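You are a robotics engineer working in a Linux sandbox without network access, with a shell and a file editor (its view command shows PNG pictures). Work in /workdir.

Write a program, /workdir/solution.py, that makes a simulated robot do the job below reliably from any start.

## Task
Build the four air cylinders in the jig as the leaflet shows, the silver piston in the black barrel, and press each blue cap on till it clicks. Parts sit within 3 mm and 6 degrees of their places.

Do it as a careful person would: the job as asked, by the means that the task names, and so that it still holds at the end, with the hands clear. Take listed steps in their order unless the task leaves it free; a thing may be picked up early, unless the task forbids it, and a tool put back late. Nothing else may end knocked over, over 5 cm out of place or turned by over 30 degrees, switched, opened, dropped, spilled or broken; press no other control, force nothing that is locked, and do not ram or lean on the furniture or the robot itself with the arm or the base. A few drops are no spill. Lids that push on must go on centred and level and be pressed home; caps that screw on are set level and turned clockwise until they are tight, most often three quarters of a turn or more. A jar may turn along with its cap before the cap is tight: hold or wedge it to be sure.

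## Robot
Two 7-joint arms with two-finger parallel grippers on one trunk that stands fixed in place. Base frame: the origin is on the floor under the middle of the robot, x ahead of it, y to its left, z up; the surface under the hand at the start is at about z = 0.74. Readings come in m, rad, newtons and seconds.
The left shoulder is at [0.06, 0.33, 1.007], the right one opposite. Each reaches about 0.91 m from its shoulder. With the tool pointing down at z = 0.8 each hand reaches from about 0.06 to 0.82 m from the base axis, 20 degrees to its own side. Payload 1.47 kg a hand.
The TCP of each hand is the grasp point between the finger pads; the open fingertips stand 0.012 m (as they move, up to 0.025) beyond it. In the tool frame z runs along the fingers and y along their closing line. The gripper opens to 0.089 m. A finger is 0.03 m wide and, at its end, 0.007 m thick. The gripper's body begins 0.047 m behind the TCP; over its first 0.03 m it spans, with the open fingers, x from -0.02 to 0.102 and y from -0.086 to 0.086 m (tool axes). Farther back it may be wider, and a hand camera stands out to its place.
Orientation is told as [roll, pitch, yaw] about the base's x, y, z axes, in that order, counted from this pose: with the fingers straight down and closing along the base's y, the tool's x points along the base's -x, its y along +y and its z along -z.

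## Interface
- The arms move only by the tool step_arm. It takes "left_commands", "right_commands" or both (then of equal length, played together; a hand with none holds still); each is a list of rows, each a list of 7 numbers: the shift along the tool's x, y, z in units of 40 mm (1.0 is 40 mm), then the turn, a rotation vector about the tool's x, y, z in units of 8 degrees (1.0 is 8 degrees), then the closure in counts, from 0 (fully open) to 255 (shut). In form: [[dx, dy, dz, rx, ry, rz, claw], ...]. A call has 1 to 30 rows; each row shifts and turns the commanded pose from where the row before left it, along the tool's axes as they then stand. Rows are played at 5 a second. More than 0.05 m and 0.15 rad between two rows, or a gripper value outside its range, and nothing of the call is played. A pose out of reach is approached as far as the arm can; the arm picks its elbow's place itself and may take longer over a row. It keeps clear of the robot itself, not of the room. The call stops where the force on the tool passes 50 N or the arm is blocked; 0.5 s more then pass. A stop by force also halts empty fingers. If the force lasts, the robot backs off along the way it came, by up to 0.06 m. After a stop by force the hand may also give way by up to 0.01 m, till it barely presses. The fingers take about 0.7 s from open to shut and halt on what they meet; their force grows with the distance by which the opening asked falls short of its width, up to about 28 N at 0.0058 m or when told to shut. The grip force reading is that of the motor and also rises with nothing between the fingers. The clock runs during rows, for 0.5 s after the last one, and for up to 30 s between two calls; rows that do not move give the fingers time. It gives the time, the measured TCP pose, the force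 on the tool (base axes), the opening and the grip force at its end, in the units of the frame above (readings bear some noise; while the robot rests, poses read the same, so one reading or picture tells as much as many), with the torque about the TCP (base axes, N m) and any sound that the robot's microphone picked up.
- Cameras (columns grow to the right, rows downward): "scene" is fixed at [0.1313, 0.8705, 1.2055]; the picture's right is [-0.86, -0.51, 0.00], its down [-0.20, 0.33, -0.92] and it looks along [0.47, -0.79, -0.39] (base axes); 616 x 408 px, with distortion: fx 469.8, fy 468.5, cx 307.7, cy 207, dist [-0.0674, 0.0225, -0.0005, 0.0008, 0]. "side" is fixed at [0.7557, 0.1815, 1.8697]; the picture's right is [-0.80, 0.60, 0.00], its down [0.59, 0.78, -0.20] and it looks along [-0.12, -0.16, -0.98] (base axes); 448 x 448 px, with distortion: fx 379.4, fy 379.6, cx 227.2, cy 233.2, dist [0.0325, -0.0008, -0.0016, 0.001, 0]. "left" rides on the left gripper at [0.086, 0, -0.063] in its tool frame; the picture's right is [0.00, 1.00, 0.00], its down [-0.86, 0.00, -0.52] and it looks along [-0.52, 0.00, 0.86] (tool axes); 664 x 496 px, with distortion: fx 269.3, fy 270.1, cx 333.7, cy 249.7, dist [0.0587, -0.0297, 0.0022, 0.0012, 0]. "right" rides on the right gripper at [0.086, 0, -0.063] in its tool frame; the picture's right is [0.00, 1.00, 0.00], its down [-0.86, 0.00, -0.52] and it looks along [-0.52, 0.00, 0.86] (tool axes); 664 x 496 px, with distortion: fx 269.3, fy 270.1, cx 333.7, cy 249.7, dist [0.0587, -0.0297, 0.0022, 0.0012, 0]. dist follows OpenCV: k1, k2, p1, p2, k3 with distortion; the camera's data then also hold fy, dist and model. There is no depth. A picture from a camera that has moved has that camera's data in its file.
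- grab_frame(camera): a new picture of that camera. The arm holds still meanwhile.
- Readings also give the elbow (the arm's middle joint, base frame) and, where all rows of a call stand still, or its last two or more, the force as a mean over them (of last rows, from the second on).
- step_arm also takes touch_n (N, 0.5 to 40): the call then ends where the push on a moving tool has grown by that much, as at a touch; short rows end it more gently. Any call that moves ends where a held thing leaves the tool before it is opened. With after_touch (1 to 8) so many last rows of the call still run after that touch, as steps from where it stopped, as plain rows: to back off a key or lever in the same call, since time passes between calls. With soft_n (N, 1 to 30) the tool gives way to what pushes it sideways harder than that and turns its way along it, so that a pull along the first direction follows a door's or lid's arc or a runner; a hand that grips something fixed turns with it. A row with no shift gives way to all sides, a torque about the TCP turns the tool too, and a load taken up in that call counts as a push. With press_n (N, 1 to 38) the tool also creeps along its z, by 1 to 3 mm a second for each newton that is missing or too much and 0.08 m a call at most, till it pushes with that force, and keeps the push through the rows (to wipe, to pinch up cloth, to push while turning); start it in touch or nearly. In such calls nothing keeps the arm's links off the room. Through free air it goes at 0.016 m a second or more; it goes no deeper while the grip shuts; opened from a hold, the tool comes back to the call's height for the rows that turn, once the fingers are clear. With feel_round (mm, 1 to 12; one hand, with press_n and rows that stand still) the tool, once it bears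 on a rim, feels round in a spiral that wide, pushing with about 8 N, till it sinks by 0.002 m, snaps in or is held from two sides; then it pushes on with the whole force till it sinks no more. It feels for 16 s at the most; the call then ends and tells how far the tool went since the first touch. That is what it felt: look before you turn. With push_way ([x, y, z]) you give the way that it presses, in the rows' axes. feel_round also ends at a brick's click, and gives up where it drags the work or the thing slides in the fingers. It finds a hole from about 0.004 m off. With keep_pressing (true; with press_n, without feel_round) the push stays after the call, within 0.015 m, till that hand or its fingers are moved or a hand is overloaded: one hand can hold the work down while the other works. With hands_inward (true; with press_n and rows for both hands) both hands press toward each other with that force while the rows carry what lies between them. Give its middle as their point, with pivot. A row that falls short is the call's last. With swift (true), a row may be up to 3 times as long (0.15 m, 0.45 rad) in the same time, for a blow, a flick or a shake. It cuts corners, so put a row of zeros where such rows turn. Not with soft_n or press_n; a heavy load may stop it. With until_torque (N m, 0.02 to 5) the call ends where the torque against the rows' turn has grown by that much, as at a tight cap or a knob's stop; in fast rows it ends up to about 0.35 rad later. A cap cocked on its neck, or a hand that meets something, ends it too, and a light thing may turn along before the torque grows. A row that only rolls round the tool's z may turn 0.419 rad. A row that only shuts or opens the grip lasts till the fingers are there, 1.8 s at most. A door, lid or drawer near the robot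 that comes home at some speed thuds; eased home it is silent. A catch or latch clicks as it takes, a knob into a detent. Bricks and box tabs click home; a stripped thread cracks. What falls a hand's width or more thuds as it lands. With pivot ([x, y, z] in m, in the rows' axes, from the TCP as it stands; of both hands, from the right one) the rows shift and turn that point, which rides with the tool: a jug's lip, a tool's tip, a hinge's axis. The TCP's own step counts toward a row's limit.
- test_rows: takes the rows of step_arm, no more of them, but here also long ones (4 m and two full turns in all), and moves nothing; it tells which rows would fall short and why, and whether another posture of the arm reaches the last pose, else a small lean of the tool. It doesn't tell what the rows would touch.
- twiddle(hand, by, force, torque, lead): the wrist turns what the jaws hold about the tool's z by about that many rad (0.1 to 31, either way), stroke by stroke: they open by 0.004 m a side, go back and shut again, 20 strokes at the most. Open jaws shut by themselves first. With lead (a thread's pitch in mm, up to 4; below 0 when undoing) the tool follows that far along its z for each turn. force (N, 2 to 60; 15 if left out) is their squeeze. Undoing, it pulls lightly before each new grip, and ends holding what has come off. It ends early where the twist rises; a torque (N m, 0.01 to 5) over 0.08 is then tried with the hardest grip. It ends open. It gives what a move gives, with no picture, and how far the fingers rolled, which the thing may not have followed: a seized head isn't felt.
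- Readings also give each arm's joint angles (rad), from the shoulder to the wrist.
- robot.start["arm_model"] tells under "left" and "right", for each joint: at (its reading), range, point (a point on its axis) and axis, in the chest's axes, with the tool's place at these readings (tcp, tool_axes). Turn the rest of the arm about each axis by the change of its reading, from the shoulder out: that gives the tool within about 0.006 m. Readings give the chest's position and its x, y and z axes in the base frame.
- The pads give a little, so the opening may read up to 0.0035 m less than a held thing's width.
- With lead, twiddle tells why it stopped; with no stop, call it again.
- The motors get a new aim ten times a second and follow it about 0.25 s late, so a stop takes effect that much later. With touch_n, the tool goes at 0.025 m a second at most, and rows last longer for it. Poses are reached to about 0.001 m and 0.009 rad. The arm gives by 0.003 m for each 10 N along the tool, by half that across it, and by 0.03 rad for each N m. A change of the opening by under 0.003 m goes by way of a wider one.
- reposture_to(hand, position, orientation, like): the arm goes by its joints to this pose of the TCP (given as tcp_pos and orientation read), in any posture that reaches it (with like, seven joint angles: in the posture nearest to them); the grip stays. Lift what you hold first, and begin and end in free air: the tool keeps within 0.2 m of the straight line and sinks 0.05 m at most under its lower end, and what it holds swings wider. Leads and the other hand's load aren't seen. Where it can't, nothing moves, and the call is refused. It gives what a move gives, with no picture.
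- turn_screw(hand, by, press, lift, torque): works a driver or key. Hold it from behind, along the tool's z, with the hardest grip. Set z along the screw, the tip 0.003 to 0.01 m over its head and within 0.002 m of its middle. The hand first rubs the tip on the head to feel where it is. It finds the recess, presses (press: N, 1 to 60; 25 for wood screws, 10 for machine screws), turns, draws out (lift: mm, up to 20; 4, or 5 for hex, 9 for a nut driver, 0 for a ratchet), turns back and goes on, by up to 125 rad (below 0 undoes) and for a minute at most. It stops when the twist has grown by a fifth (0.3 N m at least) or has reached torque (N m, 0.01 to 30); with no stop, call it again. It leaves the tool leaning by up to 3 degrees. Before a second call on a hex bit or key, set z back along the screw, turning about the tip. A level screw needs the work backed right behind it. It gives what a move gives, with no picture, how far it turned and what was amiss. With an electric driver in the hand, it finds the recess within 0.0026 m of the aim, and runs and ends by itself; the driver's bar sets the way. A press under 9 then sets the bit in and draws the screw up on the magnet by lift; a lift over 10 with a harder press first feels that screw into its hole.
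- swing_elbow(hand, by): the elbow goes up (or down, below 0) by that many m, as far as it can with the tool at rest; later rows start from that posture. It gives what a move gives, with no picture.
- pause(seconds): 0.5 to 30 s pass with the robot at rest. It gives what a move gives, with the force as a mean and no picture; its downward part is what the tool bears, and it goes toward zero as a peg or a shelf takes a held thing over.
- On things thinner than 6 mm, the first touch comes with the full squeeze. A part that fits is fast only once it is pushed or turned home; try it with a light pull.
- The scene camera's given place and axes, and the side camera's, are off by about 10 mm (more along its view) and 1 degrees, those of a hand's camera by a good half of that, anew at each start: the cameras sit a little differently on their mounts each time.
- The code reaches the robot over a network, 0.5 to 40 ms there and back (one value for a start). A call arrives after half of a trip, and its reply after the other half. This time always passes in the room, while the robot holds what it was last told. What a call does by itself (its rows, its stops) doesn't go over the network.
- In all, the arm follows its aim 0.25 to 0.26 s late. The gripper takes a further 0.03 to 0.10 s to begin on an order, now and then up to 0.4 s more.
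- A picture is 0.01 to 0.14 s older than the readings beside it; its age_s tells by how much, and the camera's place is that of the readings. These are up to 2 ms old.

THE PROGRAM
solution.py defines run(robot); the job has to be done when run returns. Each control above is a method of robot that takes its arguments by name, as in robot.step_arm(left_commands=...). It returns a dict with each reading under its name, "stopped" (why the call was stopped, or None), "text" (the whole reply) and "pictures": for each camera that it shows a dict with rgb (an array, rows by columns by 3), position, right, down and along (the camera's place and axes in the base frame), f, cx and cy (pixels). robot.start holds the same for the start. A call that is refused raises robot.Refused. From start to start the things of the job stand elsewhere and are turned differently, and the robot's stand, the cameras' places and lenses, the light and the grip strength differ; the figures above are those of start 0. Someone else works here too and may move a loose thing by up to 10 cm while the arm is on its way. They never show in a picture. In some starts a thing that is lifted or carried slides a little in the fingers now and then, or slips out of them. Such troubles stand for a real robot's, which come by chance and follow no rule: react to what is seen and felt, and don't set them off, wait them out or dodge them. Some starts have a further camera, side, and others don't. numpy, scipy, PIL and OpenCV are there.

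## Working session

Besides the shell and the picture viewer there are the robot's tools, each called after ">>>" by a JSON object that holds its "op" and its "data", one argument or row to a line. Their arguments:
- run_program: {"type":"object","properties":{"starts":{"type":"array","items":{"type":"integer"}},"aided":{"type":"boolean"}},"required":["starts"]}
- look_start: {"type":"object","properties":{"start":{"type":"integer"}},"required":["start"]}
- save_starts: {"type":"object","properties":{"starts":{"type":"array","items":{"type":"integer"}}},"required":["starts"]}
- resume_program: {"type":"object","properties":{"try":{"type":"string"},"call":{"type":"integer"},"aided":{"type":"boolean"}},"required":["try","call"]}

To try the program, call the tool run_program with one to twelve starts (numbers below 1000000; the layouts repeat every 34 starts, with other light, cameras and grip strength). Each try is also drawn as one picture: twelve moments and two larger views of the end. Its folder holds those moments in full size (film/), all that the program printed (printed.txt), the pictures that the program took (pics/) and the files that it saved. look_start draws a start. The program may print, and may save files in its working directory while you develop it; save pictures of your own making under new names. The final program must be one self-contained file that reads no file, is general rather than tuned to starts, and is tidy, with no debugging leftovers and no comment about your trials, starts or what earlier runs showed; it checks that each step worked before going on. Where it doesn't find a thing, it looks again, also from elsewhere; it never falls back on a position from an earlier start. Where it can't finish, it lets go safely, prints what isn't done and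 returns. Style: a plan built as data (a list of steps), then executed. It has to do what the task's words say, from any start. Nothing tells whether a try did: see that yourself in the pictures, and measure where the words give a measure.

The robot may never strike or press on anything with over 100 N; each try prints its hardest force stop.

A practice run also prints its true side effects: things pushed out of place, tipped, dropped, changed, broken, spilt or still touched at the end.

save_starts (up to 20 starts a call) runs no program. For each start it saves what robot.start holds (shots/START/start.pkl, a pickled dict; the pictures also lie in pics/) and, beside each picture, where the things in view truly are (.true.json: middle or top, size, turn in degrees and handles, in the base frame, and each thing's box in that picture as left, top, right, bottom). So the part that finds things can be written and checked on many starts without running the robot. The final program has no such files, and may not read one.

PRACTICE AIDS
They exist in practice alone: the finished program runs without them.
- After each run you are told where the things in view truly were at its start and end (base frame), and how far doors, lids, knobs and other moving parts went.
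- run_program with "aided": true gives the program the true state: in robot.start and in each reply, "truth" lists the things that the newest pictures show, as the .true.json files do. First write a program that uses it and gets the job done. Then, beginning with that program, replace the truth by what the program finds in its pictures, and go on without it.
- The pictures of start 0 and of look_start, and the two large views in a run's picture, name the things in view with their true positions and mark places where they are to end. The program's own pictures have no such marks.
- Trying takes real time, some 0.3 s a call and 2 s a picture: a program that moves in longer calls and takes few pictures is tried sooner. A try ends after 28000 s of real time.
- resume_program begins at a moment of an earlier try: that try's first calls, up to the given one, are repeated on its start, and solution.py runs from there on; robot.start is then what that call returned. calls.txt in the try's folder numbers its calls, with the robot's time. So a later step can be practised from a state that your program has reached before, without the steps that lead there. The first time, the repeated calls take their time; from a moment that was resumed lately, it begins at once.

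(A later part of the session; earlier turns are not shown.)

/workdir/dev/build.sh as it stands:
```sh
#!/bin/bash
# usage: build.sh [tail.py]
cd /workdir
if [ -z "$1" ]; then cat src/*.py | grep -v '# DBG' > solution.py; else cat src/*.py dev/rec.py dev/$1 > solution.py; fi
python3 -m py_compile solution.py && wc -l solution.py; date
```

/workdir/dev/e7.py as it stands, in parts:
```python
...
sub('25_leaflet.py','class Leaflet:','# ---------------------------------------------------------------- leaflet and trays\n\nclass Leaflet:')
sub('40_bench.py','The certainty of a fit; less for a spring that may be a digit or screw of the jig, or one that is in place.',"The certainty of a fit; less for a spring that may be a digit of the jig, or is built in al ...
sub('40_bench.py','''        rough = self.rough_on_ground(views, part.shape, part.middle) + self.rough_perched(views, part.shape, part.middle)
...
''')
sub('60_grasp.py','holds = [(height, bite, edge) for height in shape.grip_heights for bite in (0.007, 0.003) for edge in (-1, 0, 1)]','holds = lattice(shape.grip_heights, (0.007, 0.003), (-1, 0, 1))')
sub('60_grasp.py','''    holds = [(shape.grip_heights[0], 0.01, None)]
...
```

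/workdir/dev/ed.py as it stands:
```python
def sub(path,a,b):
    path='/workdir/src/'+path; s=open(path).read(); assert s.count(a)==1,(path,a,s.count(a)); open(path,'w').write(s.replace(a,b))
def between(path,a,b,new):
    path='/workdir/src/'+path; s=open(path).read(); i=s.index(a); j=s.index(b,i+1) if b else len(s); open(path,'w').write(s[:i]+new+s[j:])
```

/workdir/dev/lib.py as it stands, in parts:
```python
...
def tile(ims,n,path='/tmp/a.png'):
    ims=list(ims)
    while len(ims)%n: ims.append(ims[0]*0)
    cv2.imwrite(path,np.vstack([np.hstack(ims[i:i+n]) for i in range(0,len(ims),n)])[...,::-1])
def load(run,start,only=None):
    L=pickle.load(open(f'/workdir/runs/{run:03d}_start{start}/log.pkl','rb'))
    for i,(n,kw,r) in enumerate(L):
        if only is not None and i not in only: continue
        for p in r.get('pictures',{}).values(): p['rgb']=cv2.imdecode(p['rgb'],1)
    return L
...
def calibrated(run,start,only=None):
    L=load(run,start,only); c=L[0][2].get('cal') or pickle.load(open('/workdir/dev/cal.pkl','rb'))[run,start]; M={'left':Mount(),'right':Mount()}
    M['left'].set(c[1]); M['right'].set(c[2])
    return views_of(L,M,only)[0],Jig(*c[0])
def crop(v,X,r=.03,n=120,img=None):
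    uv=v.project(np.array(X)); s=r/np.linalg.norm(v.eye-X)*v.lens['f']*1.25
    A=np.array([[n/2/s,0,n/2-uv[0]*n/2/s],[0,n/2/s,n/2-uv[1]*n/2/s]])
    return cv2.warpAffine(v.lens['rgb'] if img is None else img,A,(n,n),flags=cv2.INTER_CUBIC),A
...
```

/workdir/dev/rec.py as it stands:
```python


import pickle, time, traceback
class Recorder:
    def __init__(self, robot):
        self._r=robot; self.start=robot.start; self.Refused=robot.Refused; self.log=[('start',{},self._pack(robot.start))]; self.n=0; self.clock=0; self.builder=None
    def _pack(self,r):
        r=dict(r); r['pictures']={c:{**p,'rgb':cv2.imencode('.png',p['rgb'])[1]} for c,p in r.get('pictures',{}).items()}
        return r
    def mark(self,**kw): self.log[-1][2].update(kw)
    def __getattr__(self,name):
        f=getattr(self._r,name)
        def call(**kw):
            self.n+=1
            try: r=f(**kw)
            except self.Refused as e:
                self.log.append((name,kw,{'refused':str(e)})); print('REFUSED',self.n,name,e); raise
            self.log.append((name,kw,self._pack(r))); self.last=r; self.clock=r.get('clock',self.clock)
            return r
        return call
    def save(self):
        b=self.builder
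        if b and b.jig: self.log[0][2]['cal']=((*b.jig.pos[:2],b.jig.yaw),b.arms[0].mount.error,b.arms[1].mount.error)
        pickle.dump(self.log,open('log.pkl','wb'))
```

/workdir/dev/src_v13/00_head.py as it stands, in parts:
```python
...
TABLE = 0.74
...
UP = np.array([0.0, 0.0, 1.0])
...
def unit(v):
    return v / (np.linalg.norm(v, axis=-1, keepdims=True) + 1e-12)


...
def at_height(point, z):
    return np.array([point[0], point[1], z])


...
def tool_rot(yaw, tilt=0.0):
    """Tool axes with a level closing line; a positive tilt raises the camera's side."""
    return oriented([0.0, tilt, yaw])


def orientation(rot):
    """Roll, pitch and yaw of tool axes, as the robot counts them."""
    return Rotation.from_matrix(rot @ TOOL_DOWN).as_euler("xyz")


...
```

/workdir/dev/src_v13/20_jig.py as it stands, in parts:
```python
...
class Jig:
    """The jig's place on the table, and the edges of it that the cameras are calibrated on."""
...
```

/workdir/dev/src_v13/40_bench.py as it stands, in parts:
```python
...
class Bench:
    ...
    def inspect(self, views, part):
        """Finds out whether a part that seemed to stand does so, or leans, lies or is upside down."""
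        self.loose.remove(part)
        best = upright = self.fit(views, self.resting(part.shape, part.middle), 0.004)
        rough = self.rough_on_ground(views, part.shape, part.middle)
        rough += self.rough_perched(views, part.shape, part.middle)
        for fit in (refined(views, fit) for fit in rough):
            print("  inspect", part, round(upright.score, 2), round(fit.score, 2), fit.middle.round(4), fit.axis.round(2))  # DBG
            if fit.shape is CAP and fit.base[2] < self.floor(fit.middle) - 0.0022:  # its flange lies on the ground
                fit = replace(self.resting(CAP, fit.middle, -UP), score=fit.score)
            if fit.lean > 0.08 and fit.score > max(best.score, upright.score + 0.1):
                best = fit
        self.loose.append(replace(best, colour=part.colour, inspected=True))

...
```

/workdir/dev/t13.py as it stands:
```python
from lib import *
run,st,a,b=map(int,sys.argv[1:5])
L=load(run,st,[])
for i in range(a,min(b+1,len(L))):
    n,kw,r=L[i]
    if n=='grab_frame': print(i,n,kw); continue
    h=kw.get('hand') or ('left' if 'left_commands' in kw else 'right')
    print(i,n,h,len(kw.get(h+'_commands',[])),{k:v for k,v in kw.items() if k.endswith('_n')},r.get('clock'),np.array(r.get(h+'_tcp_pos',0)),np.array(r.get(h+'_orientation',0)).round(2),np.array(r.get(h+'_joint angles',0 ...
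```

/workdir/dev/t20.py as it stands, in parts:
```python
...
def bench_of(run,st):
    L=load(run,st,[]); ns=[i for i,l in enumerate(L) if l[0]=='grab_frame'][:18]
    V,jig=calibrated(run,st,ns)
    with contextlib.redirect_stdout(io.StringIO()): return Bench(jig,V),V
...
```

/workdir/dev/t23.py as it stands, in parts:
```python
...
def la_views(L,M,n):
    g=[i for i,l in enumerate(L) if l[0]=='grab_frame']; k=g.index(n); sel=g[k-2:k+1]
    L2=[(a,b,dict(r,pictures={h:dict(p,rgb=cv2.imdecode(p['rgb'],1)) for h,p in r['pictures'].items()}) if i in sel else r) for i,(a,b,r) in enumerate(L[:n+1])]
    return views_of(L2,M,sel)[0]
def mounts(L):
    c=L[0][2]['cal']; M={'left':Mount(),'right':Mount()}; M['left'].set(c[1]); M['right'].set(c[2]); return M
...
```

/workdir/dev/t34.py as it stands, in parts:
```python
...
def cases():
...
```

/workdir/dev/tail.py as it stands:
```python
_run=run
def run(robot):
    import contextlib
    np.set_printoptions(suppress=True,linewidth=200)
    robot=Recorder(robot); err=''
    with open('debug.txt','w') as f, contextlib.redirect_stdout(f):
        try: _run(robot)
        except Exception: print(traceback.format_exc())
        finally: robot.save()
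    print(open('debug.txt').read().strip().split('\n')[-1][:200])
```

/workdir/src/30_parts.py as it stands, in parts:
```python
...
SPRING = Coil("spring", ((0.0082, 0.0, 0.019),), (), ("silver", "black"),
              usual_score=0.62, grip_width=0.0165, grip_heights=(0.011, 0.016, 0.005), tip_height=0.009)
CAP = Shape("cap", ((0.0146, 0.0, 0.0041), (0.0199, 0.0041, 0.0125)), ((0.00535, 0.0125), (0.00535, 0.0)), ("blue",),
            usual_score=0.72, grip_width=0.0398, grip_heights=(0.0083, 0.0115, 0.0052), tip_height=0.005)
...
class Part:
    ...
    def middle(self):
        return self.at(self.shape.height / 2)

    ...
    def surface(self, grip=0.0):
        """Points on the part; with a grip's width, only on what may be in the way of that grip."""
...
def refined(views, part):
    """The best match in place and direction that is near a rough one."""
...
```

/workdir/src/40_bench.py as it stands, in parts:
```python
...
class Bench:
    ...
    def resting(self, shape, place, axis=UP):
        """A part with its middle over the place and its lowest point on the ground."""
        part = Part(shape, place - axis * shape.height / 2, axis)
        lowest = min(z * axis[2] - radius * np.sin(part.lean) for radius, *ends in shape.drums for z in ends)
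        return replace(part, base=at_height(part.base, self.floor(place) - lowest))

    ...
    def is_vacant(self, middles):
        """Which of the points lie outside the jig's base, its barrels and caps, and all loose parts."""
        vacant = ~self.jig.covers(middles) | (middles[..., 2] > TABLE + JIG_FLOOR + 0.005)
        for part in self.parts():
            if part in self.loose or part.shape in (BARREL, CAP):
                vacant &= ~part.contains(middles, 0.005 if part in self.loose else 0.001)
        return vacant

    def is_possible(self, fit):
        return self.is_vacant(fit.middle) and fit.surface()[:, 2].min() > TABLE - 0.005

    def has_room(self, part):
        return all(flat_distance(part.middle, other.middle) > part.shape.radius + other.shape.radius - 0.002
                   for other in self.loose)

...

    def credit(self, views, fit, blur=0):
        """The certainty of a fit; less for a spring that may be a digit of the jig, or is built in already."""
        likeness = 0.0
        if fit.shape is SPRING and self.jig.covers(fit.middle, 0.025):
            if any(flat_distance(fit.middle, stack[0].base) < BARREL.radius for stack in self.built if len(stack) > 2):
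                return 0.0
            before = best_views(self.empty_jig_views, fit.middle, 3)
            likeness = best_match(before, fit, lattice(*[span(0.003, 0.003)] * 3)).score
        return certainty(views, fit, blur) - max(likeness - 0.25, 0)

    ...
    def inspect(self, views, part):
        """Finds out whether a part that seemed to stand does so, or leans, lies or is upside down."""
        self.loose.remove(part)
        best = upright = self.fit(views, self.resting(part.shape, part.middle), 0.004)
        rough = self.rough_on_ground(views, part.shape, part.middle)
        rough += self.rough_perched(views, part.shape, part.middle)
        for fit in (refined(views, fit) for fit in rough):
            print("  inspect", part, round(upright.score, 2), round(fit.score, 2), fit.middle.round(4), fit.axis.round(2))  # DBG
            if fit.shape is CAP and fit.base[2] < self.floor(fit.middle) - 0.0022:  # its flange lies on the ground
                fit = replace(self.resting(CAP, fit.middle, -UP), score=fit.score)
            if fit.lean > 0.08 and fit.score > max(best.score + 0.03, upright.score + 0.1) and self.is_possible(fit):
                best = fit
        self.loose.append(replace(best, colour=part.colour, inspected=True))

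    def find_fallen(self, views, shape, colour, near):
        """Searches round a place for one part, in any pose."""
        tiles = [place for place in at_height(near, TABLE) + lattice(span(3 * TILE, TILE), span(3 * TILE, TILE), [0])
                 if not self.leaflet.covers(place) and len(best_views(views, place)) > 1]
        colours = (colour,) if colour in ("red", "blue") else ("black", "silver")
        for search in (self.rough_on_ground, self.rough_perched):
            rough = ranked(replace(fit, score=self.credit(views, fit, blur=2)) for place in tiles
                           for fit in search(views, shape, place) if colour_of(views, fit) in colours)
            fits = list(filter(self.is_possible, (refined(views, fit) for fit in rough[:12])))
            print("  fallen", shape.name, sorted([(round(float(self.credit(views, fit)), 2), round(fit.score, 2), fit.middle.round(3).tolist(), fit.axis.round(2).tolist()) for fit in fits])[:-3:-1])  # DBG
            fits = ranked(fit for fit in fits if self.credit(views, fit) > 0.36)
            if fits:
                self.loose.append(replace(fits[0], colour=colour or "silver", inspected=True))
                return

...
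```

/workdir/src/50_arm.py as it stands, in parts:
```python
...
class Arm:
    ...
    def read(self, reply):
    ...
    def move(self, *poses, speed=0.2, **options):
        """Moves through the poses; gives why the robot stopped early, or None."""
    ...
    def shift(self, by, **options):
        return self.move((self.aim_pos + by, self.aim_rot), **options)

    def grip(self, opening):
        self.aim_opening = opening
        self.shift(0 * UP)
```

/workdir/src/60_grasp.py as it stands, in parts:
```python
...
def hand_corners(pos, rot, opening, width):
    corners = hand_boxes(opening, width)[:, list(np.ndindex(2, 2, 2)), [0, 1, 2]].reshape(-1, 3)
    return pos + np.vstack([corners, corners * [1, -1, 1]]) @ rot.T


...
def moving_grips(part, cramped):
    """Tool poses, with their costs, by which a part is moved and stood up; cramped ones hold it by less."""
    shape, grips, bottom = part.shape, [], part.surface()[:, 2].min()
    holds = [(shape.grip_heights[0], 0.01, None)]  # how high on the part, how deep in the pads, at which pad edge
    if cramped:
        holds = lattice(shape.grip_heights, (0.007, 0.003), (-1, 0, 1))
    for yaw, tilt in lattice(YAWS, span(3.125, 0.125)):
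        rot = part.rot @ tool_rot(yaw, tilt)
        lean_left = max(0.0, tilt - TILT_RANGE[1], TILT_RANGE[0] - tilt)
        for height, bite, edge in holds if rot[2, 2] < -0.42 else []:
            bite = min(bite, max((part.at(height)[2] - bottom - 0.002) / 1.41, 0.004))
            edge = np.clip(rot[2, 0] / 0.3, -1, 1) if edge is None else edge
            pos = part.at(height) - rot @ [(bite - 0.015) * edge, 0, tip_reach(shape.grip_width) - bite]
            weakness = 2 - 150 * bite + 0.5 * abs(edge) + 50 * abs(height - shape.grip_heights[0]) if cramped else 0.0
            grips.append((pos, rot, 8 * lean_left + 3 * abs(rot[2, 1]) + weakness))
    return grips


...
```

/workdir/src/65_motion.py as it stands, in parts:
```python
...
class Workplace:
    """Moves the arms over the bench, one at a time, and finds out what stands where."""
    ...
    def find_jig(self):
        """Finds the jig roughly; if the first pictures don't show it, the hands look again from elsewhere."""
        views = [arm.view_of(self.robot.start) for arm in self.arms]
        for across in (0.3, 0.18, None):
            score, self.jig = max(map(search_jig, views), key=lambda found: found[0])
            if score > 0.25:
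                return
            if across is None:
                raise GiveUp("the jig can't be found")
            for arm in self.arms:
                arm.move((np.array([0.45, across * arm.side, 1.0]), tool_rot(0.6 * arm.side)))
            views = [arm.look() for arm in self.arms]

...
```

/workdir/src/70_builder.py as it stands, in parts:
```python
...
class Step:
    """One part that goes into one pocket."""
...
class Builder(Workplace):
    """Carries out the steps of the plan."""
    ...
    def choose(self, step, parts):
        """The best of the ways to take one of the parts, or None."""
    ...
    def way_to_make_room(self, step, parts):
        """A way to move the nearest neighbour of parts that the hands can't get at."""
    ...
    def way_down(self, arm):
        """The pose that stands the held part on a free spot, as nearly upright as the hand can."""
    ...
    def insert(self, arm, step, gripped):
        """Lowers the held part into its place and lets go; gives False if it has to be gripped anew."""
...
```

```bash
cd /workdir && python3 dev/t13.py 11 25 363 376 | cut -c1-190;  python3 dev/t13.py 11 25 421 433 | cut -c1-190; for f in runs/01[12]_*/debug.txt; do sed -n '/^spring in pocket/,/^blue cap/p' $f | grep -E 'set down|hover.*tilt 0.0 cost|hover.*tilt -0.0 cost' | cut -c1-60 | sed 's/ hover.*/ UPRIGHT/' | tr '\n' ' '; echo; done
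```

```text
363 reposture_to left 0 {} 930.4 [ 0.4197 -0.0087  0.8445] [ 0.   -0.47  1.36] [ 0.39  0.53  0.61  1.78 -0.64  1.34 -0.51] [0.2, 0.8, 0.4] 0.0887   
364 grab_frame {'camera': 'left'}
365 step_arm left 4 {} 932.5 [ 0.42  -0.006  0.845] [ 0.   -0.47  1.35] [ 0.39  0.52  0.61  1.79 -0.64  1.34 -0.51] [0.0, 0.0, -0.9] 0.032   
366 step_arm left 15 {'touch_n': 5} 936.2 [ 0.4202 -0.0052  0.7712] [ 0.   -0.47  1.35] [ 0.42  0.66  0.55  1.82 -0.73  1.21 -0.43] [-0.1, -0.3, -1.2] 0.032   
367 step_arm left 1 {} 937.4 [ 0.4203 -0.0054  0.7714] [ 0.   -0.47  1.35] [ 0.42  0.66  0.55  1.82 -0.73  1.21 -0.43] [0.0, 0.1, -0.2] 0.0169   
368 grab_frame {'camera': 'left'}
369 step_arm left 17 {} 944.4 [0.4113 0.0097 0.8422] [-0.    0.9   1.83] [-0.82  1.14  1.59  2.57  1.09 -0.47 -2.21] [0.8, -0.3, 0.5] 0.0169   
370 reposture_to left 0 {} 945.4 [0.4115 0.009  0.8432] [-0.    0.9   1.83] [-0.83  1.08  1.57  2.59  1.02 -0.42 -2.12] [0.0, 1.4, -0.7] 0.0169   
371 grab_frame {'camera': 'left'}
372 step_arm left 17 {'touch_n': 4} 950.0 [0.4114 0.0088 0.7675] [-0.    0.9   1.83] [-0.75  1.35  1.35  2.57  0.74 -0.57 -2.14] [-0.5, -0.7, 1.1] 0.0169 stopped in row 17 (left hand): the f
373 step_arm left 1 {} 951.1 [0.4117 0.009  0.7675] [-0.    0.9   1.83] [-0.75  1.35  1.35  2.57  0.74 -0.57 -2.14] [-0.2, 0.1, 0.1] 0.0292   
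374 step_arm left 4 {} 952.6 [0.41   0.0098 0.8425] [-0.    0.9   1.83] [-0.83  1.07  1.57  2.6   0.99 -0.42 -2.08] [-0.1, 0.3, -0.7] 0.0292   
375 step_arm left 9 {} 955.6 [0.4117 0.0095 0.8527] [-0.   -0.    1.83] [ 0.02  0.23  0.74  2.18 -0.22  0.8  -0.41] [0.0, 0.3, 0.1] 0.0888   
376 reposture_to left 0 {} 958.9 [0.4115 0.0092 0.8531] [-0.    0.   -0.14] [ 0.7   0.17  0.03  2.18 -0.    0.79 -2.54] [1.1, -0.1, -1.1] 0.0888   
421 reposture_to right 0 {} 1054.5 [ 0.4216 -0.0239  0.8442] [ 0.   -0.28 -1.25] [ 0.26  0.32  0.59  2.05 -0.5   1.02 -0.75] [-0.3, 0.2, 0.0] 0.0887   
422 grab_frame {'camera': 'right'}
423 step_arm right 4 {} 1056.4 [ 0.422  -0.0261  0.844 ] [ 0.   -0.28 -1.25] [ 0.25  0.32  0.59  2.06 -0.5   1.02 -0.76] [0.1, 0.7, -0.4] 0.0325   
424 step_arm right 15 {'touch_n': 5} 1060.1 [ 0.4225 -0.0261  0.7693] [ 0.   -0.28 -1.25] [ 0.3   0.48  0.51  2.08 -0.64  0.88 -0.64] [-0.2, -1.0, -0.4] 0.0325   
425 step_arm right 1 {} 1061.2 [ 0.4218 -0.0255  0.7691] [ 0.   -0.28 -1.25] [ 0.3   0.48  0.51  2.08 -0.64  0.88 -0.64] [0.6, -0.5, 0.0] 0.017   
426 grab_frame {'camera': 'right'}
427 step_arm right 17 {} 1068.5 [ 0.4175 -0.0377  0.8396] [-0.    1.13 -1.57] [-0.51  0.34  0.83  2.46  1.52  0.83 -2.64] [0.1, 0.6, -0.4] 0.017   
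428 reposture_to right 0 {} 1069.4 [ 0.4176 -0.0377  0.8397] [ 0.    1.13 -1.57] [-0.51  0.34  0.83  2.46  1.52  0.83 -2.64] [-0.2, 0.7, -0.1] 0.017   
429 grab_frame {'camera': 'right'}
430 step_arm right 17 {'touch_n': 4} 1074.0 [ 0.4175 -0.0367  0.7645] [ 0.    1.13 -1.57] [-0.42  0.63  0.72  2.38  1.54  0.71 -2.86] [0.2, -0.2, 0.0] 0.017 stopped in row 17 (right hand): t
431 step_arm right 1 {} 1075.1 [ 0.4179 -0.0373  0.7642] [ 0.    1.13 -1.57] [-0.42  0.63  0.72  2.38  1.54  0.71 -2.86] [0.0, 0.7, 0.3] 0.0289   
432 step_arm right 4 {} 1076.6 [ 0.4173 -0.0384  0.8396] [-0.    1.13 -1.57] [-0.5   0.33  0.82  2.46  1.52  0.84 -2.64] [0.0, 0.1, 0.5] 0.0289   
433 step_arm right 11 {} 1080.0 [ 0.4179 -0.0372  0.8508] [ 0.   -0.   -1.57] [ 0.02  0.18  0.68  2.23 -0.16  0.78 -0.76] [0.2, -0.4, 0.2] 0.0887   
 UPRIGHT   set down 223 [-0.  -0.2 -2.1] [ 0.06 -0.1   0.99]  UPRIGHT 
 UPRIGHT  UPRIGHT 

 UPRIGHT   set down 314 [-0.3  0.4 -0.7] [-0. -0.  1.]   set down 345 [ 0.7  0.2 -1.3] [ 0.08 -0.08  0.99]   set down 378 [-0.3  0.1 -1.1] [-0.  0.  1.]  UPRIGHT 
 UPRIGHT   set down 341 [-0.3  0.9 -1.3] [0.   0.48 0.88]   set down 372 [-0.2 -0.4 -1.2] [ 0.02 -0.1   1.  ]   set down 399 [ 0. -0. -1.] [ 0.03 -0.1   0.99]   set down 430 [-0.5  0.7 -1.1] [-0.    0.12  0.99]   set down 457 [-0.3  0.1 -1.2] [-0.    0.24  0.97]  UPRIGHT 

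 UPRIGHT   set down 592 [ 0.2 -0.3 -0.5] [-0. -0.  1.]  UPRIGHT 


 UPRIGHT   set down 286 [ 0.8  0.1 -1.4] [ 0.1  -0.06  0.99]   set down 317 [-0.1 -0.2 -1.2] [-0.06  0.24  0.97]  UPRIGHT 
 UPRIGHT 
 UPRIGHT   set down 274 [ 0.8  1.  -1.3] [-0.  0.  1.]   set down 305 [ 0.8  0.3 -1.3] [ 0. -0.  1.]  UPRIGHT 
 UPRIGHT   set down 185 [ 0.2 -0.2 -0.7] [-0. -0.  1.]  UPRIGHT 
 UPRIGHT   set down 216 [ 0.5 -0.1  0.5] [0.09 0.09 0.99]   set down 247 [0.4 0.2 0.3] [ 0.   -0.36  0.93]  UPRIGHT 
 UPRIGHT  UPRIGHT   set down 251 [-0.6 -0.2  0.4] [-0.09  0.35  0.93]  UPRIGHT 
 UPRIGHT   set down 334 [ 0.5  0.2 -0.7] [ 0. -0.  1.]   set down 382 [ 0.2  0.  -0.5] [-0.02 -0.09  1.  ]   set down 409 [-0.2 -0.2 -0.6] [0. 0. 1.]   set down 436 [ 0.3  0.5 -0. ] [ 0. -0.  1.]  UPRIGHT 
 UPRIGHT   set down 273 [0.7 0.4 0.3] [-0. -0.  1.]   set down 304 [0.2 0.7 0.8] [-0. -0.  1.]   set down 335 [0.8 0.4 1.3] [-0.  0.  1.]  UPRIGHT 
 UPRIGHT   set down 317 [-0.3 -0.5  0. ] [-0.  0.  1.]   set down 346 [ 0.1  0.1 -0.8] [0. 0. 1.]  UPRIGHT 
 UPRIGHT   set down 255 [-0.1 -0.7  1.3] [0. 0. 1.]   set down 286 [ 0.1 -1.  -0.5] [-0. -0.  1.]  UPRIGHT 
 UPRIGHT   set down 206 [0.5 0.4 0.1] [ 0. -0.  1.]   set down 231 [ 0.7 -0.1 -0.1] [ 0.09 -0.35  0.93]  UPRIGHT 
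```

```bash
cd /workdir/dev && cat > /tmp/t.py <<'E'
import sys; sys.path.insert(0,'/workdir/dev')
from lib import *
ns=[364,368,371,422,426,429,449,453,456]
V,jig=calibrated(11,25,ns); ims=[]
for v in V:
    im,A=crop(v,v.tool_pos+v.tool_rot@[0,0,.02],.03,300); cv2.putText(im,str(v.n),(2,12),0,.45,(255,255,0)); ims.append(im)
tile(ims,3)
L=load(11,25,[]); print(L[372][2]['text']); print(L[373][2]['text']); print(L[373][1]); print(L[374][1])
E
python3 /tmp/t.py
```

```text
Traceback (most recent call last):
  File "/tmp/t.py", line 6, in <module>
    im,A=crop(v,v.tool_pos+v.tool_rot@[0,0,.02],.03,300); cv2.putText(im,str(v.n),(2,12),0,.45,(255,255,0)); ims.append(im)
                           ^^^^^^^^^^
AttributeError: 'View' object has no attribute 'tool_rot'. Did you mean: 'tool_pos'?
```

View /tmp/a.png

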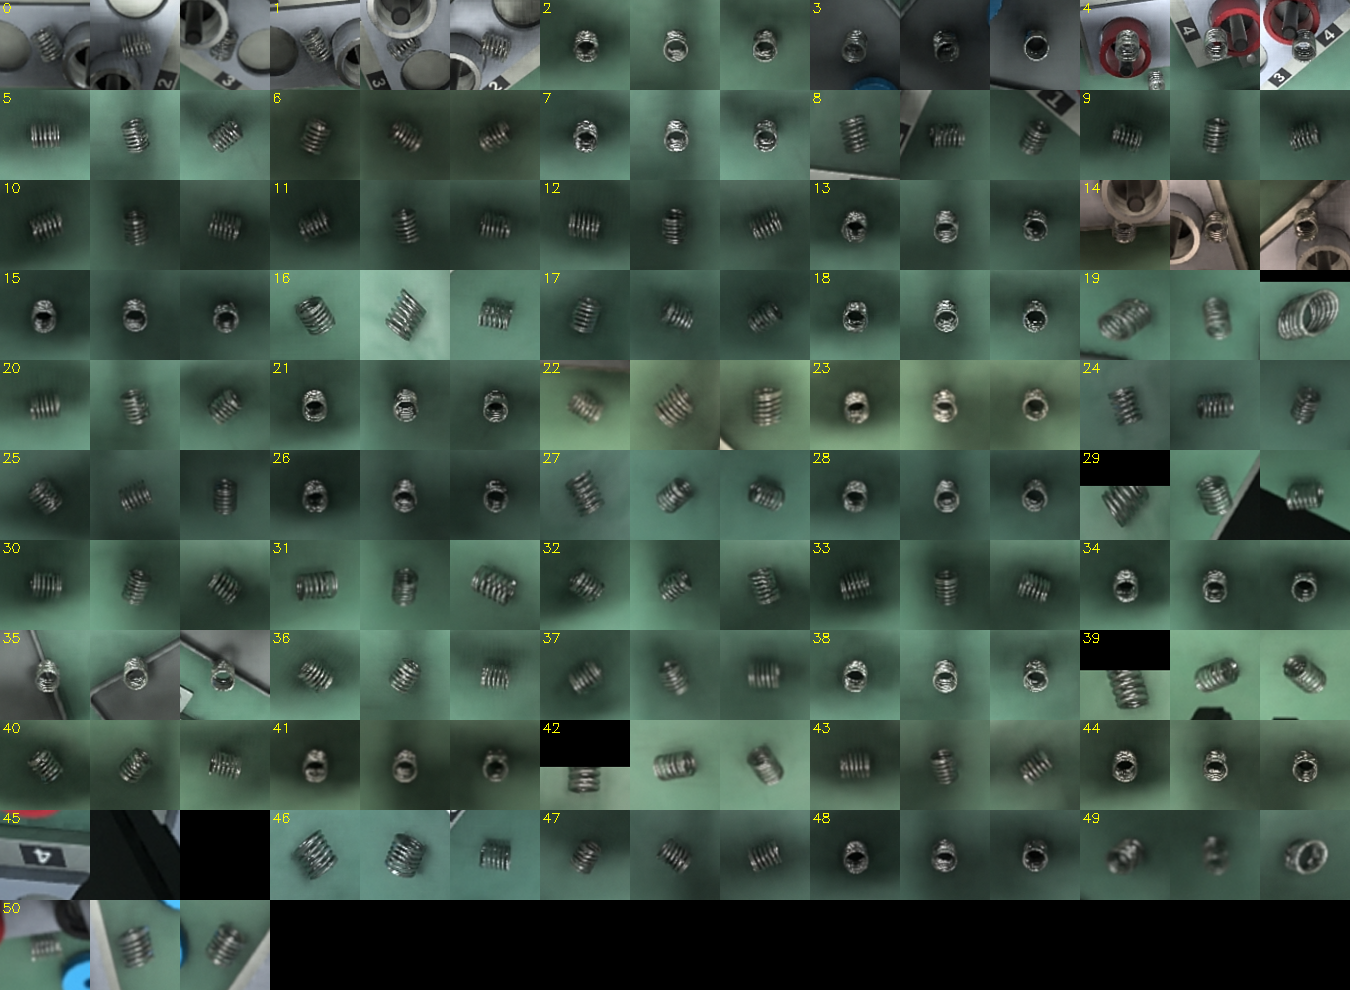

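```bash
cd /workdir && cat > dev/tail_e2.py <<'E'
def run(robot):
    np.set_printoptions(suppress=True,precision=4)
    w=Workplace(robot); w.jig=Jig(0.6,-0.051,0.0); arm=w.arms[0]; ims=[]
    def look(t):
        r=robot.grab_frame(camera='left'); im=cv2.resize(r['pictures']['left']['rgb'][270:400,270:400],(300,300),interpolation=cv2.INTER_CUBIC); cv2.putText(im,t,(2,12),0,.45,(255,255,0)); ims.append(im); print(t,arm.pos,arm.force,arm.opening)
    rot=arm.rot; arm.aim_opening=0.0; look('hover')
    p=at_height(arm.pos,0.7687)
    print(arm.move((p+0.004*UP,rot),speed=0.025,touch_n=4)); look('+4')
    print(arm.move((p,rot),speed=0.025,touch_n=4)); look('0')
    arm.grip(0.029); look('open')
    arm.shift(0.01*UP); look('up10')
    arm.shift(0.03*UP); look('up40')
    cv2.imwrite('m.png',np.vstack([np.hstack(ims[:3]),np.hstack(ims[3:])])[...,::-1])
E
dev/build.sh tail_e2.py
```

```text
1687 solution.py
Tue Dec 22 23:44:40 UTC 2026
```

>>> {"op": "resume_program", "data": {
  "try": "011_start25",
  "call": 370
}}

```text
start 25: the program ran to its end; ended at 952 s after 11 calls; force stops 0; side effects: none; picture: runs/015_start25/film.png
truly, at the start (base frame, m): cylinder barrel middle [0.693, 0.016, 0.757], turned -92.0 degrees; piston rod middle [0.522, -0.053, 0.764], turned -160.0 degrees; return spring middle [0.789, 0.381, 0.75], turned 143.0 degrees; cylinder barrel middle [0.666, -0.436, 0.761], turned -51.0 degrees; piston rod middle [0.483, 0.121, 0.764], turned 163.0 degrees; return spring middle [0.893, -0.252, 0.75], turned -142.0 degrees; cylinder barrel middle [0.716, 0.173, 0.761], turned -174.0 degrees; piston rod middle [0.675, -0.354, 0.768], turned -27.0 degrees; return spring middle [0.76, 0.201, 0.754], turned -91.0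 degrees; cylinder barrel middle [0.756, -0.15, 0.757], turned 68.0 degrees; piston rod middle [0.515, 0.225, 0.764], turned 69.0 degrees; return spring middle [0.683, -0.515, 0.75], turned -109.0 degrees; end cap middle [0.694, 0.269, 0.75], turned -17.0 degrees; end cap middle [0.858, -0.527, 0.746], turned 167.0 degrees; end cap middle [0.601, 0.428, 0.746], turned 62.0 degrees; end cap middle [0.432, -0.34, 0.746], turned 147.0 degrees
truly, at the end (base frame, m): cylinder barrel middle [0.619, 0.049, 0.769], turned 162.0 degrees; piston rod middle [0.619, 0.05, 0.781], turned -75.0 degrees; return spring middle [0.789, 0.381, 0.75], turned 143.0 degrees; cylinder barrel middle [0.666, -0.436, 0.761], turned -51.0 degrees; return spring middle [0.893, -0.252, 0.75], turned -142.0 degrees; cylinder barrel middle [0.716, 0.173, 0.761], turned -174.0 degrees; piston rod middle [0.675, -0.354, 0.768], turned -27.0 degrees; return spring middle [0.76, 0.201, 0.754], turned -91.0 degrees; cylinder barrel middle [0.756, -0.15, 0.757], turned 68.0 degrees; piston rod middle [0.515, 0.225, 0.764], turned 69.0 degrees; return spring middle [0.411, 0.022, 0.748], turned -170.0 degrees; end cap middle [0.694, 0.269, 0.75], turned -17.0 degrees; end cap middle [0.858, -0.527, 0.746], turned 167.0 degrees; end cap middle [0.601, 0.428, 0.746], turned 62.0 degrees; end cap middle [0.432, -0.34, 0.746], turned 147.0 degrees; kitting tray middle [0.701, 0.245, 0.746], turned -90.0 degrees
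hover [0.4116 0.0092 0.8431] [-0.1  0.2 -0.4] 0.017
None
+4 [0.4111 0.0096 0.7728] [ 0.9  0.9 -0.2] 0.017
None
0 [0.411  0.0095 0.7688] [ 0.4  1.  -0.3] 0.017
open [0.411  0.0095 0.7688] [-0.7  0.9  0.8] 0.0291
up10 [0.4111 0.0096 0.7789] [-0.4  0.5 -0.5] 0.0291
up40 [0.4112 0.0093 0.8087] [-0.4 -1.   0.1] 0.0291
```

View /workdir/runs/015_start25/m.png

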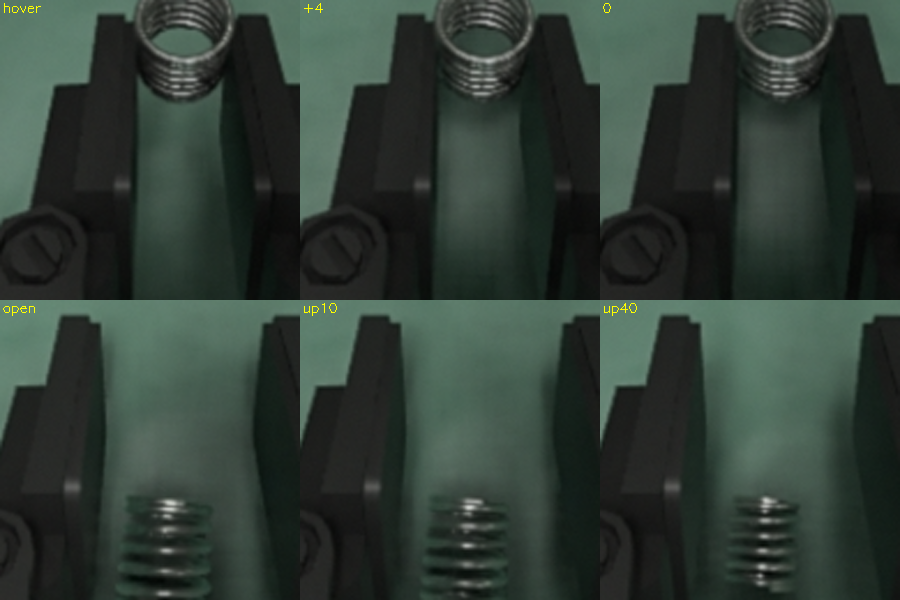

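```bash
cd /workdir && python3 - <<'E'
s=open('dev/tail_e2.py').read()
s=s.replace("    print(arm.move((p+0.004*UP,rot),speed=0.025,touch_n=4)); look('+4')\n","").replace("arm.grip(0.029); look('open')","arm.grip(0.0145); look('ease'); arm.grip(0.018); look('free'); arm.grip(0.029); look('open')").replace("    arm.shift(0.01*UP); look('up10')\n","").replace('270:400,270:400','240:400,255:415')
open('dev/tail_e2.py','w').write(s)
E
dev/build.sh tail_e2.py
```

```text
1685 solution.py
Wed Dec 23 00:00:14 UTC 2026
```

>>> {"op": "resume_program", "data": {
  "try": "011_start25",
  "call": 370
}}

```text
start 25: the program ran to its end; ended at 953 s after 11 calls; force stops 0; side effects: none; picture: runs/016_start25/film.png
truly, at the start (base frame, m): cylinder barrel middle [0.693, 0.016, 0.757], turned -92.0 degrees; piston rod middle [0.522, -0.053, 0.764], turned -160.0 degrees; return spring middle [0.789, 0.381, 0.75], turned 143.0 degrees; cylinder barrel middle [0.666, -0.436, 0.761], turned -51.0 degrees; piston rod middle [0.483, 0.121, 0.764], turned 163.0 degrees; return spring middle [0.893, -0.252, 0.75], turned -142.0 degrees; cylinder barrel middle [0.716, 0.173, 0.761], turned -174.0 degrees; piston rod middle [0.675, -0.354, 0.768], turned -27.0 degrees; return spring middle [0.76, 0.201, 0.754], turned -91.0 degrees; cylinder barrel middle [0.756, -0.15, 0.757], turned 68.0 degrees; piston rod middle [0.515, 0.225, 0.764], turned 69.0 degrees; return spring middle [0.683, -0.515, 0.75], turned -109.0 degrees; end cap middle [0.694, 0.269, 0.75], turned -17.0 degrees; end cap middle [0.858, -0.527, 0.746], turned 167.0 degrees; end cap middle [0.601, 0.428, 0.746], turned 62.0 degrees; end cap middle [0.432, -0.34, 0.746], turned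 147.0 degrees
truly, at the end (base frame, m): cylinder barrel middle [0.619, 0.049, 0.769], turned 162.0 degrees; piston rod middle [0.619, 0.05, 0.781], turned -75.0 degrees; return spring middle [0.789, 0.381, 0.75], turned 143.0 degrees; cylinder barrel middle [0.666, -0.436, 0.761], turned -51.0 degrees; piston rod middle [0.483, 0.121, 0.764], turned 163.0 degrees; return spring middle [0.893, -0.252, 0.75], turned -142.0 degrees; cylinder barrel middle [0.716, 0.173, 0.761], turned -174.0 degrees; piston rod middle [0.675, -0.354, 0.768], turned -27.0 degrees; return spring middle [0.76, 0.201, 0.754], turned -91.0 degrees; cylinder barrel middle [0.756, -0.15, 0.757], turned 68.0 degrees; piston rod middle [0.515, 0.225, 0.764], turned 69.0 degrees; return spring middle [0.412, 0.026, 0.748], turned 5.0 degrees; end cap middle [0.694, 0.269, 0.75], turned -17.0 degrees; end cap middle [0.858, -0.527, 0.746], turned 167.0 degrees; end cap middle [0.601, 0.428, 0.746], turned 62.0 degrees; end cap middle [0.432, -0.34, 0.746], turned 147.0 degrees
hover [0.4116 0.0092 0.8431] [-0.1  0.2 -0.4] 0.017
None
0 [0.4115 0.0088 0.7686] [ 0.9  0.9 -0.3] 0.017
ease [0.4115 0.0089 0.7686] [0.  0.7 0.7] 0.017
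free [0.4115 0.0089 0.7686] [-0.5 -0.2  0.3] 0.0183
open [0.4114 0.0089 0.7686] [0.4 0.2 0.4] 0.0291
up40 [0.4109 0.0084 0.7986] [-0.4  0.5  0.1] 0.0291
```

View /workdir/runs/016_start25/m.png

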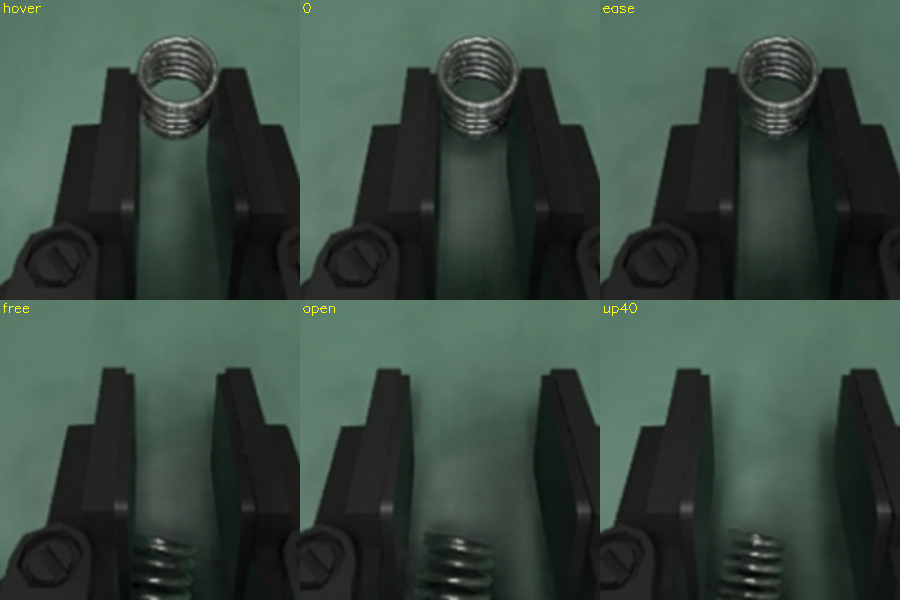

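```bash
cd /workdir && python3 - <<'E'
import sys; sys.path.insert(0,'dev')
from lib import *
L=load(11,25,[]); print(L[372][2]['stopped'])
s=open('dev/tail_e2.py').read()
s=s.replace("arm.grip(0.0145); look('ease'); arm.grip(0.018); look('free');","print(arm.move((p-0.01*UP,rot),speed=0.012,touch_n=4)); look('touch'); arm.shift(0*UP); look('x');")
open('dev/tail_e2.py','w').write(s)
E
dev/build.sh tail_e2.py
```

```text
stopped in row 17 (left hand): the force on the tool changed by as much as was asked; the commanded pose now lies on the row's line, as far along as the tool got
1685 solution.py
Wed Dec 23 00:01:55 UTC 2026
```

>>> {"op": "resume_program", "data": {
  "try": "011_start25",
  "call": 370
}}

```text
start 25: the program ran to its end; ended at 953 s after 11 calls; force stops 0; side effects: none; picture: runs/017_start25/film.png
truly, at the start (base frame, m): cylinder barrel middle [0.693, 0.016, 0.757], turned -92.0 degrees; piston rod middle [0.522, -0.053, 0.764], turned -160.0 degrees; return spring middle [0.789, 0.381, 0.75], turned 143.0 degrees; cylinder barrel middle [0.666, -0.436, 0.761], turned -51.0 degrees; piston rod middle [0.483, 0.121, 0.764], turned 163.0 degrees; return spring middle [0.893, -0.252, 0.75], turned -142.0 degrees; cylinder barrel middle [0.716, 0.173, 0.761], turned -174.0 degrees; piston rod middle [0.675, -0.354, 0.768], turned -27.0 degrees; return spring middle [0.76, 0.201, 0.754], turned -91.0 degrees; cylinder barrel middle [0.756, -0.15, 0.757], turned 68.0 degrees; piston rod middle [0.515, 0.225, 0.764], turned 69.0 degrees; return spring middle [0.683, -0.515, 0.75], turned -109.0 degrees; end cap middle [0.694, 0.269, 0.75], turned -17.0 degrees; end cap middle [0.858, -0.527, 0.746], turned 167.0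 degrees; end cap middle [0.601, 0.428, 0.746], turned 62.0 degrees; end cap middle [0.432, -0.34, 0.746], turned 147.0 degrees
truly, at the end (base frame, m): cylinder barrel middle [0.619, 0.049, 0.769], turned 162.0 degrees; piston rod middle [0.619, 0.05, 0.781], turned -75.0 degrees; return spring middle [0.789, 0.381, 0.75], turned 143.0 degrees; cylinder barrel middle [0.666, -0.436, 0.761], turned -51.0 degrees; piston rod middle [0.483, 0.121, 0.764], turned 163.0 degrees; return spring middle [0.893, -0.252, 0.75], turned -142.0 degrees; cylinder barrel middle [0.716, 0.173, 0.761], turned -174.0 degrees; piston rod middle [0.675, -0.354, 0.768], turned -27.0 degrees; return spring middle [0.76, 0.201, 0.754], turned -91.0 degrees; cylinder barrel middle [0.756, -0.15, 0.757], turned 68.0 degrees; piston rod middle [0.515, 0.225, 0.764], turned 69.0 degrees; return spring middle [0.411, 0.019, 0.748], turned -169.0 degrees; end cap middle [0.694, 0.269, 0.75], turned -17.0 degrees; end cap middle [0.858, -0.527, 0.746], turned 167.0 degrees; end cap middle [0.601, 0.428, 0.746], turned 62.0 degrees; end cap middle [0.432, -0.34, 0.746], turned 147.0 degrees
hover [0.4116 0.0092 0.8431] [-0.1  0.2 -0.4] 0.017
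None
0 [0.4115 0.0088 0.7686] [ 0.9  0.9 -0.3] 0.017
stopped in row 3 (left hand): the force on the tool changed by as much as was asked; the commanded pose now lies on the row's line, as far along as the tool got
touch [0.4113 0.0089 0.7677] [0.4 1.3 0.2] 0.017
x [0.4113 0.0089 0.7677] [-0.7  1.   1. ] 0.017
open [0.4112 0.0088 0.7677] [ 0.1 -0.5  0.2] 0.029
up40 [0.4111 0.0085 0.7972] [-0.2 -0.2  0.1] 0.029
```

View /workdir/runs/017_start25/m.png

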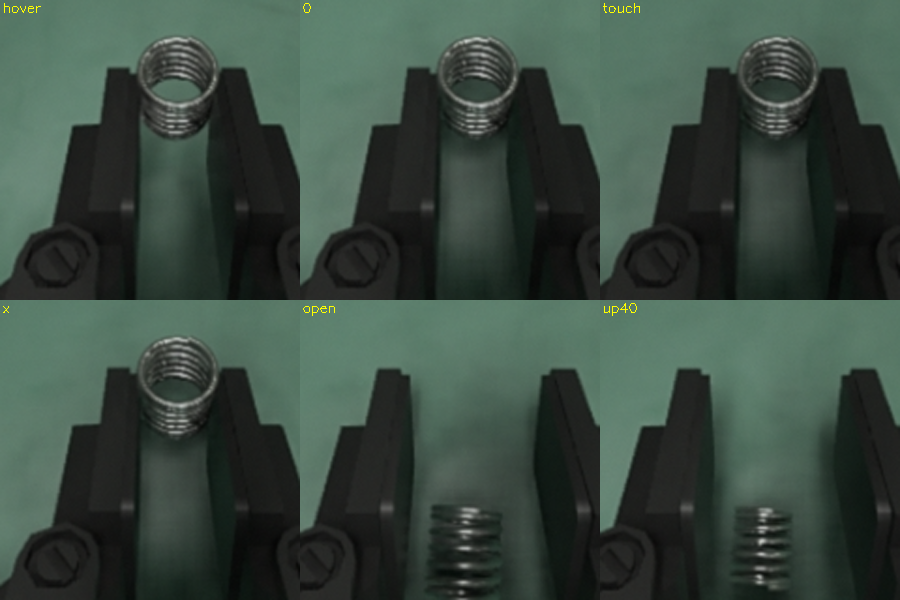

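```bash
cd /workdir && cat > /tmp/e.py <<'E'
import sys; sys.path.insert(0,'/workdir/dev')
from ed import *
n='40_bench.py'
between(n,'    def is_possible(','    def has_room(','')
between(n,'        for fit in (refined(views, fit) for fit in rough):','            print("  inspect"','        for fit in (self.settled(views, fit) for fit in rough):\n')
between(n,'            if fit.shape is CAP and fit.base[2]','                best = fit','''            if fit.lean > 0.08 and fit.score > max(best.score, upright.score + 0.1):
''')
sub(n,'''            fits = list(filter(self.is_possible, (refined(views, fit) for fit in rough[:12])))''','''            fits = [fit for fit in (self.settled(views, fit) for fit in rough[:12]) if self.is_vacant(fit.middle)]''')
sub(n,'    def credit(self','''    def settled(self, views, rough):
        """The exact fit near a rough one; a low cap is upside down, and a low spring lies flat."""
        fit, floor = refined(views, rough), self.floor(rough.middle)
        if fit.shape is CAP and fit.base[2] < floor - 0.0022:
            return replace(self.resting(CAP, fit.middle, -UP), score=fit.score)
        if fit.shape is SPRING and fit.lean > 0.5 and fit.middle[2] < floor + SPRING.radius + 0.001:
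            return self.fit(views, self.resting(SPRING, fit.middle, unit(at_height(fit.axis, 0))), 0.002)
        return fit

    def credit(self''')
g='60_grasp.py'
sub(g,'''            grips.append((pos, rot, 8 * lean_left + 3 * abs(rot[2, 1]) + weakness))
''','''            fingertips = hand_corners(pos, rot, shape.grip_width, shape.grip_width)[:8]
            past_foot = ((part.base - fingertips) @ part.axis).max(initial=0.0) * (lean_left < 0.7)
            grips.append((pos, rot, 8 * lean_left + 400 * past_foot + 3 * abs(rot[2, 1]) + weakness))
''')
E
python3 /tmp/e.py; cat > dev/t35.py <<'E'
from t34 import *
class R: pass
sel=eval(sys.argv[1]); C=[c for c in cases() if c[0]>=11 and glob.glob(f'/workdir/runs/{c[0]:03d}_start{c[1]}/log.pkl')]
for k in sel:
    run,st,n,p,u=C[k]; L=load(run,st,[0]); M=mounts(L); V=la_views(L,M,n); r=R(); r.start=L[0][2]
    B=Builder(r); B.bench,_=bench_of(run,st); b=B.bench; B.jig=b.jig; b.loose=[q for q in b.loose if q.shape is CAP]
    with contextlib.redirect_stdout(io.StringIO()) if len(sys.argv)<3 else contextlib.nullcontext():
        if u: q=b.resting(SPRING,p.middle); b.loose.append(q); b.inspect(V,q)
        else: b.find_fallen(V,SPRING,'',p.middle)
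    q=b.loose[-1]; print(k,q,q.middle,q.axis.round(2),round(q.score,2),end=' ')
    t=time.time(); c=B.choose(Step(3,SPRING),[q])
    if c:
        g=c[1]; a=g.arm; a.held=replace(q,base=(q.base-g.pos)@g.rot,axis=q.axis@g.rot); a.held_width=g.width; b.loose.remove(q); t=time.time()-t; d=B.way_down(a)
        h=replace(q,base=d.pos+d.rot@a.held.base,axis=d.rot@a.held.axis)
        print('w',g.width,'ori',orientation(g.rot).round(2),'cost',round(g.cost,1),'mid',(a.held.middle*1000).round(),'down lean',round(h.lean,2),'drop',round((h.surface()[:,2].min()-TABLE)*1000,1),'t',round(t))
    else:
        c=B.way_to_make_room(Step(3,SPRING),[q]); print('room',c[0],c[0].base)
E
cd dev; sed -i 's/^from t34 import \*/from t34 import *\nimport io,contextlib/' t35.py; export OMP_NUM_THREADS=1; (timeout 560 python3 -u t35.py "[50,9,10,19,22,30]" > /tmp/o1 2>&1 & timeout 560 python3 -u t35.py "[33,35,37,0,4,49]" > /tmp/o2 2>&1; wait); cat /tmp/o1 /tmp/o2
```

```text
50  spring [ 0.6223 -0.1092  0.7482] [0.03 1.   0.  ] 0.72 w 0.019 ori [0.   0.26 3.11] cost 15.0 mid [-10.  -0.  30.] down lean 1.57 drop 0.3 t 3
9  spring [ 0.4198 -0.0078  0.7482] [-0.22 -0.98  0.  ] 1.21 w 0.0165 ori [0.   0.05 1.35] cost 6.6 mid [-3. -0. 21.] down lean 0.5 drop 1.7 t 1
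10  spring [0.4124 0.0182 0.7482] [-0.2   0.98  0.  ] 1.2 w 0.0165 ori [ 0.    0.05 -1.37] cost 6.6 mid [-3. -0. 21.] down lean 0.5 drop 1.7 t 1
19  spring [ 0.472  -0.1368  0.7495] [0. 0. 1.] 0.93 w 0.0165 ori [ 0.    0.   -1.05] cost 0.5 mid [ 0.  0. 24.] down lean 0.0 drop 0.0 t 0
22  spring [ 0.6394 -0.0118  0.7482] [-0.68 -0.74  0.  ] 1.11 w 0.0165 ori [ 0.    0.32 -2.31] cost 8.5 mid [-9. -0. 21.] down lean 0.65 drop 6.0 t 3
30  spring [0.3775 0.0095 0.7482] [0.32 0.95 0.  ] 1.25 w 0.0165 ori [0.   1.07 1.25] cost 6.7 mid [-10.   0.  22.] down lean 0.2 drop 0.8 t 1
33  spring [0.3694 0.0026 0.7482] [0.06 1.   0.  ] 1.21 w 0.0165 ori [ 0.    0.05 -1.63] cost 6.7 mid [-3.  0. 21.] down lean 0.5 drop 1.7 t 1
35  spring [ 0.5499 -0.1968  0.7622] [0.56 0.46 0.69] 1.06 w 0.0165 ori [ 0.    0.32 -2.46] cost 4.2 mid [-8.  0. 17.] down lean 0.0 drop 1.2 t 0
37 blue cap [0.5769 0.2422 0.7502] [0. 0. 1.] 0.99 w 0.0398 ori [0.   0.   2.09] cost 0.4 mid [ 0.  0. 23.] down lean 0.0 drop 0.0 t 0
0 silver spring [ 0.5607 -0.0497  0.7714] [0.81 0.16 0.56] 0.91 w 0.0165 ori [ 0.    0.02 -2.95] cost 5.4 mid [-2. -0. 18.] down lean 0.0 drop 6.7 t 1
4 blue cap [0.7303 0.4923 0.7462] [0. 0. 1.] 0.99 w 0.0398 ori [0.   0.   1.31] cost 0.7 mid [ 0.  0. 23.] down lean 0.0 drop 0.0 t 0
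49  spring [ 0.4755 -0.2027  0.7495] [0. 0. 1.] 0.92 w 0.0165 ori [ 0.    0.   -1.83] cost 0.4 mid [ 0.  0. 24.] down lean 0.0 drop 0.0 t 0
```

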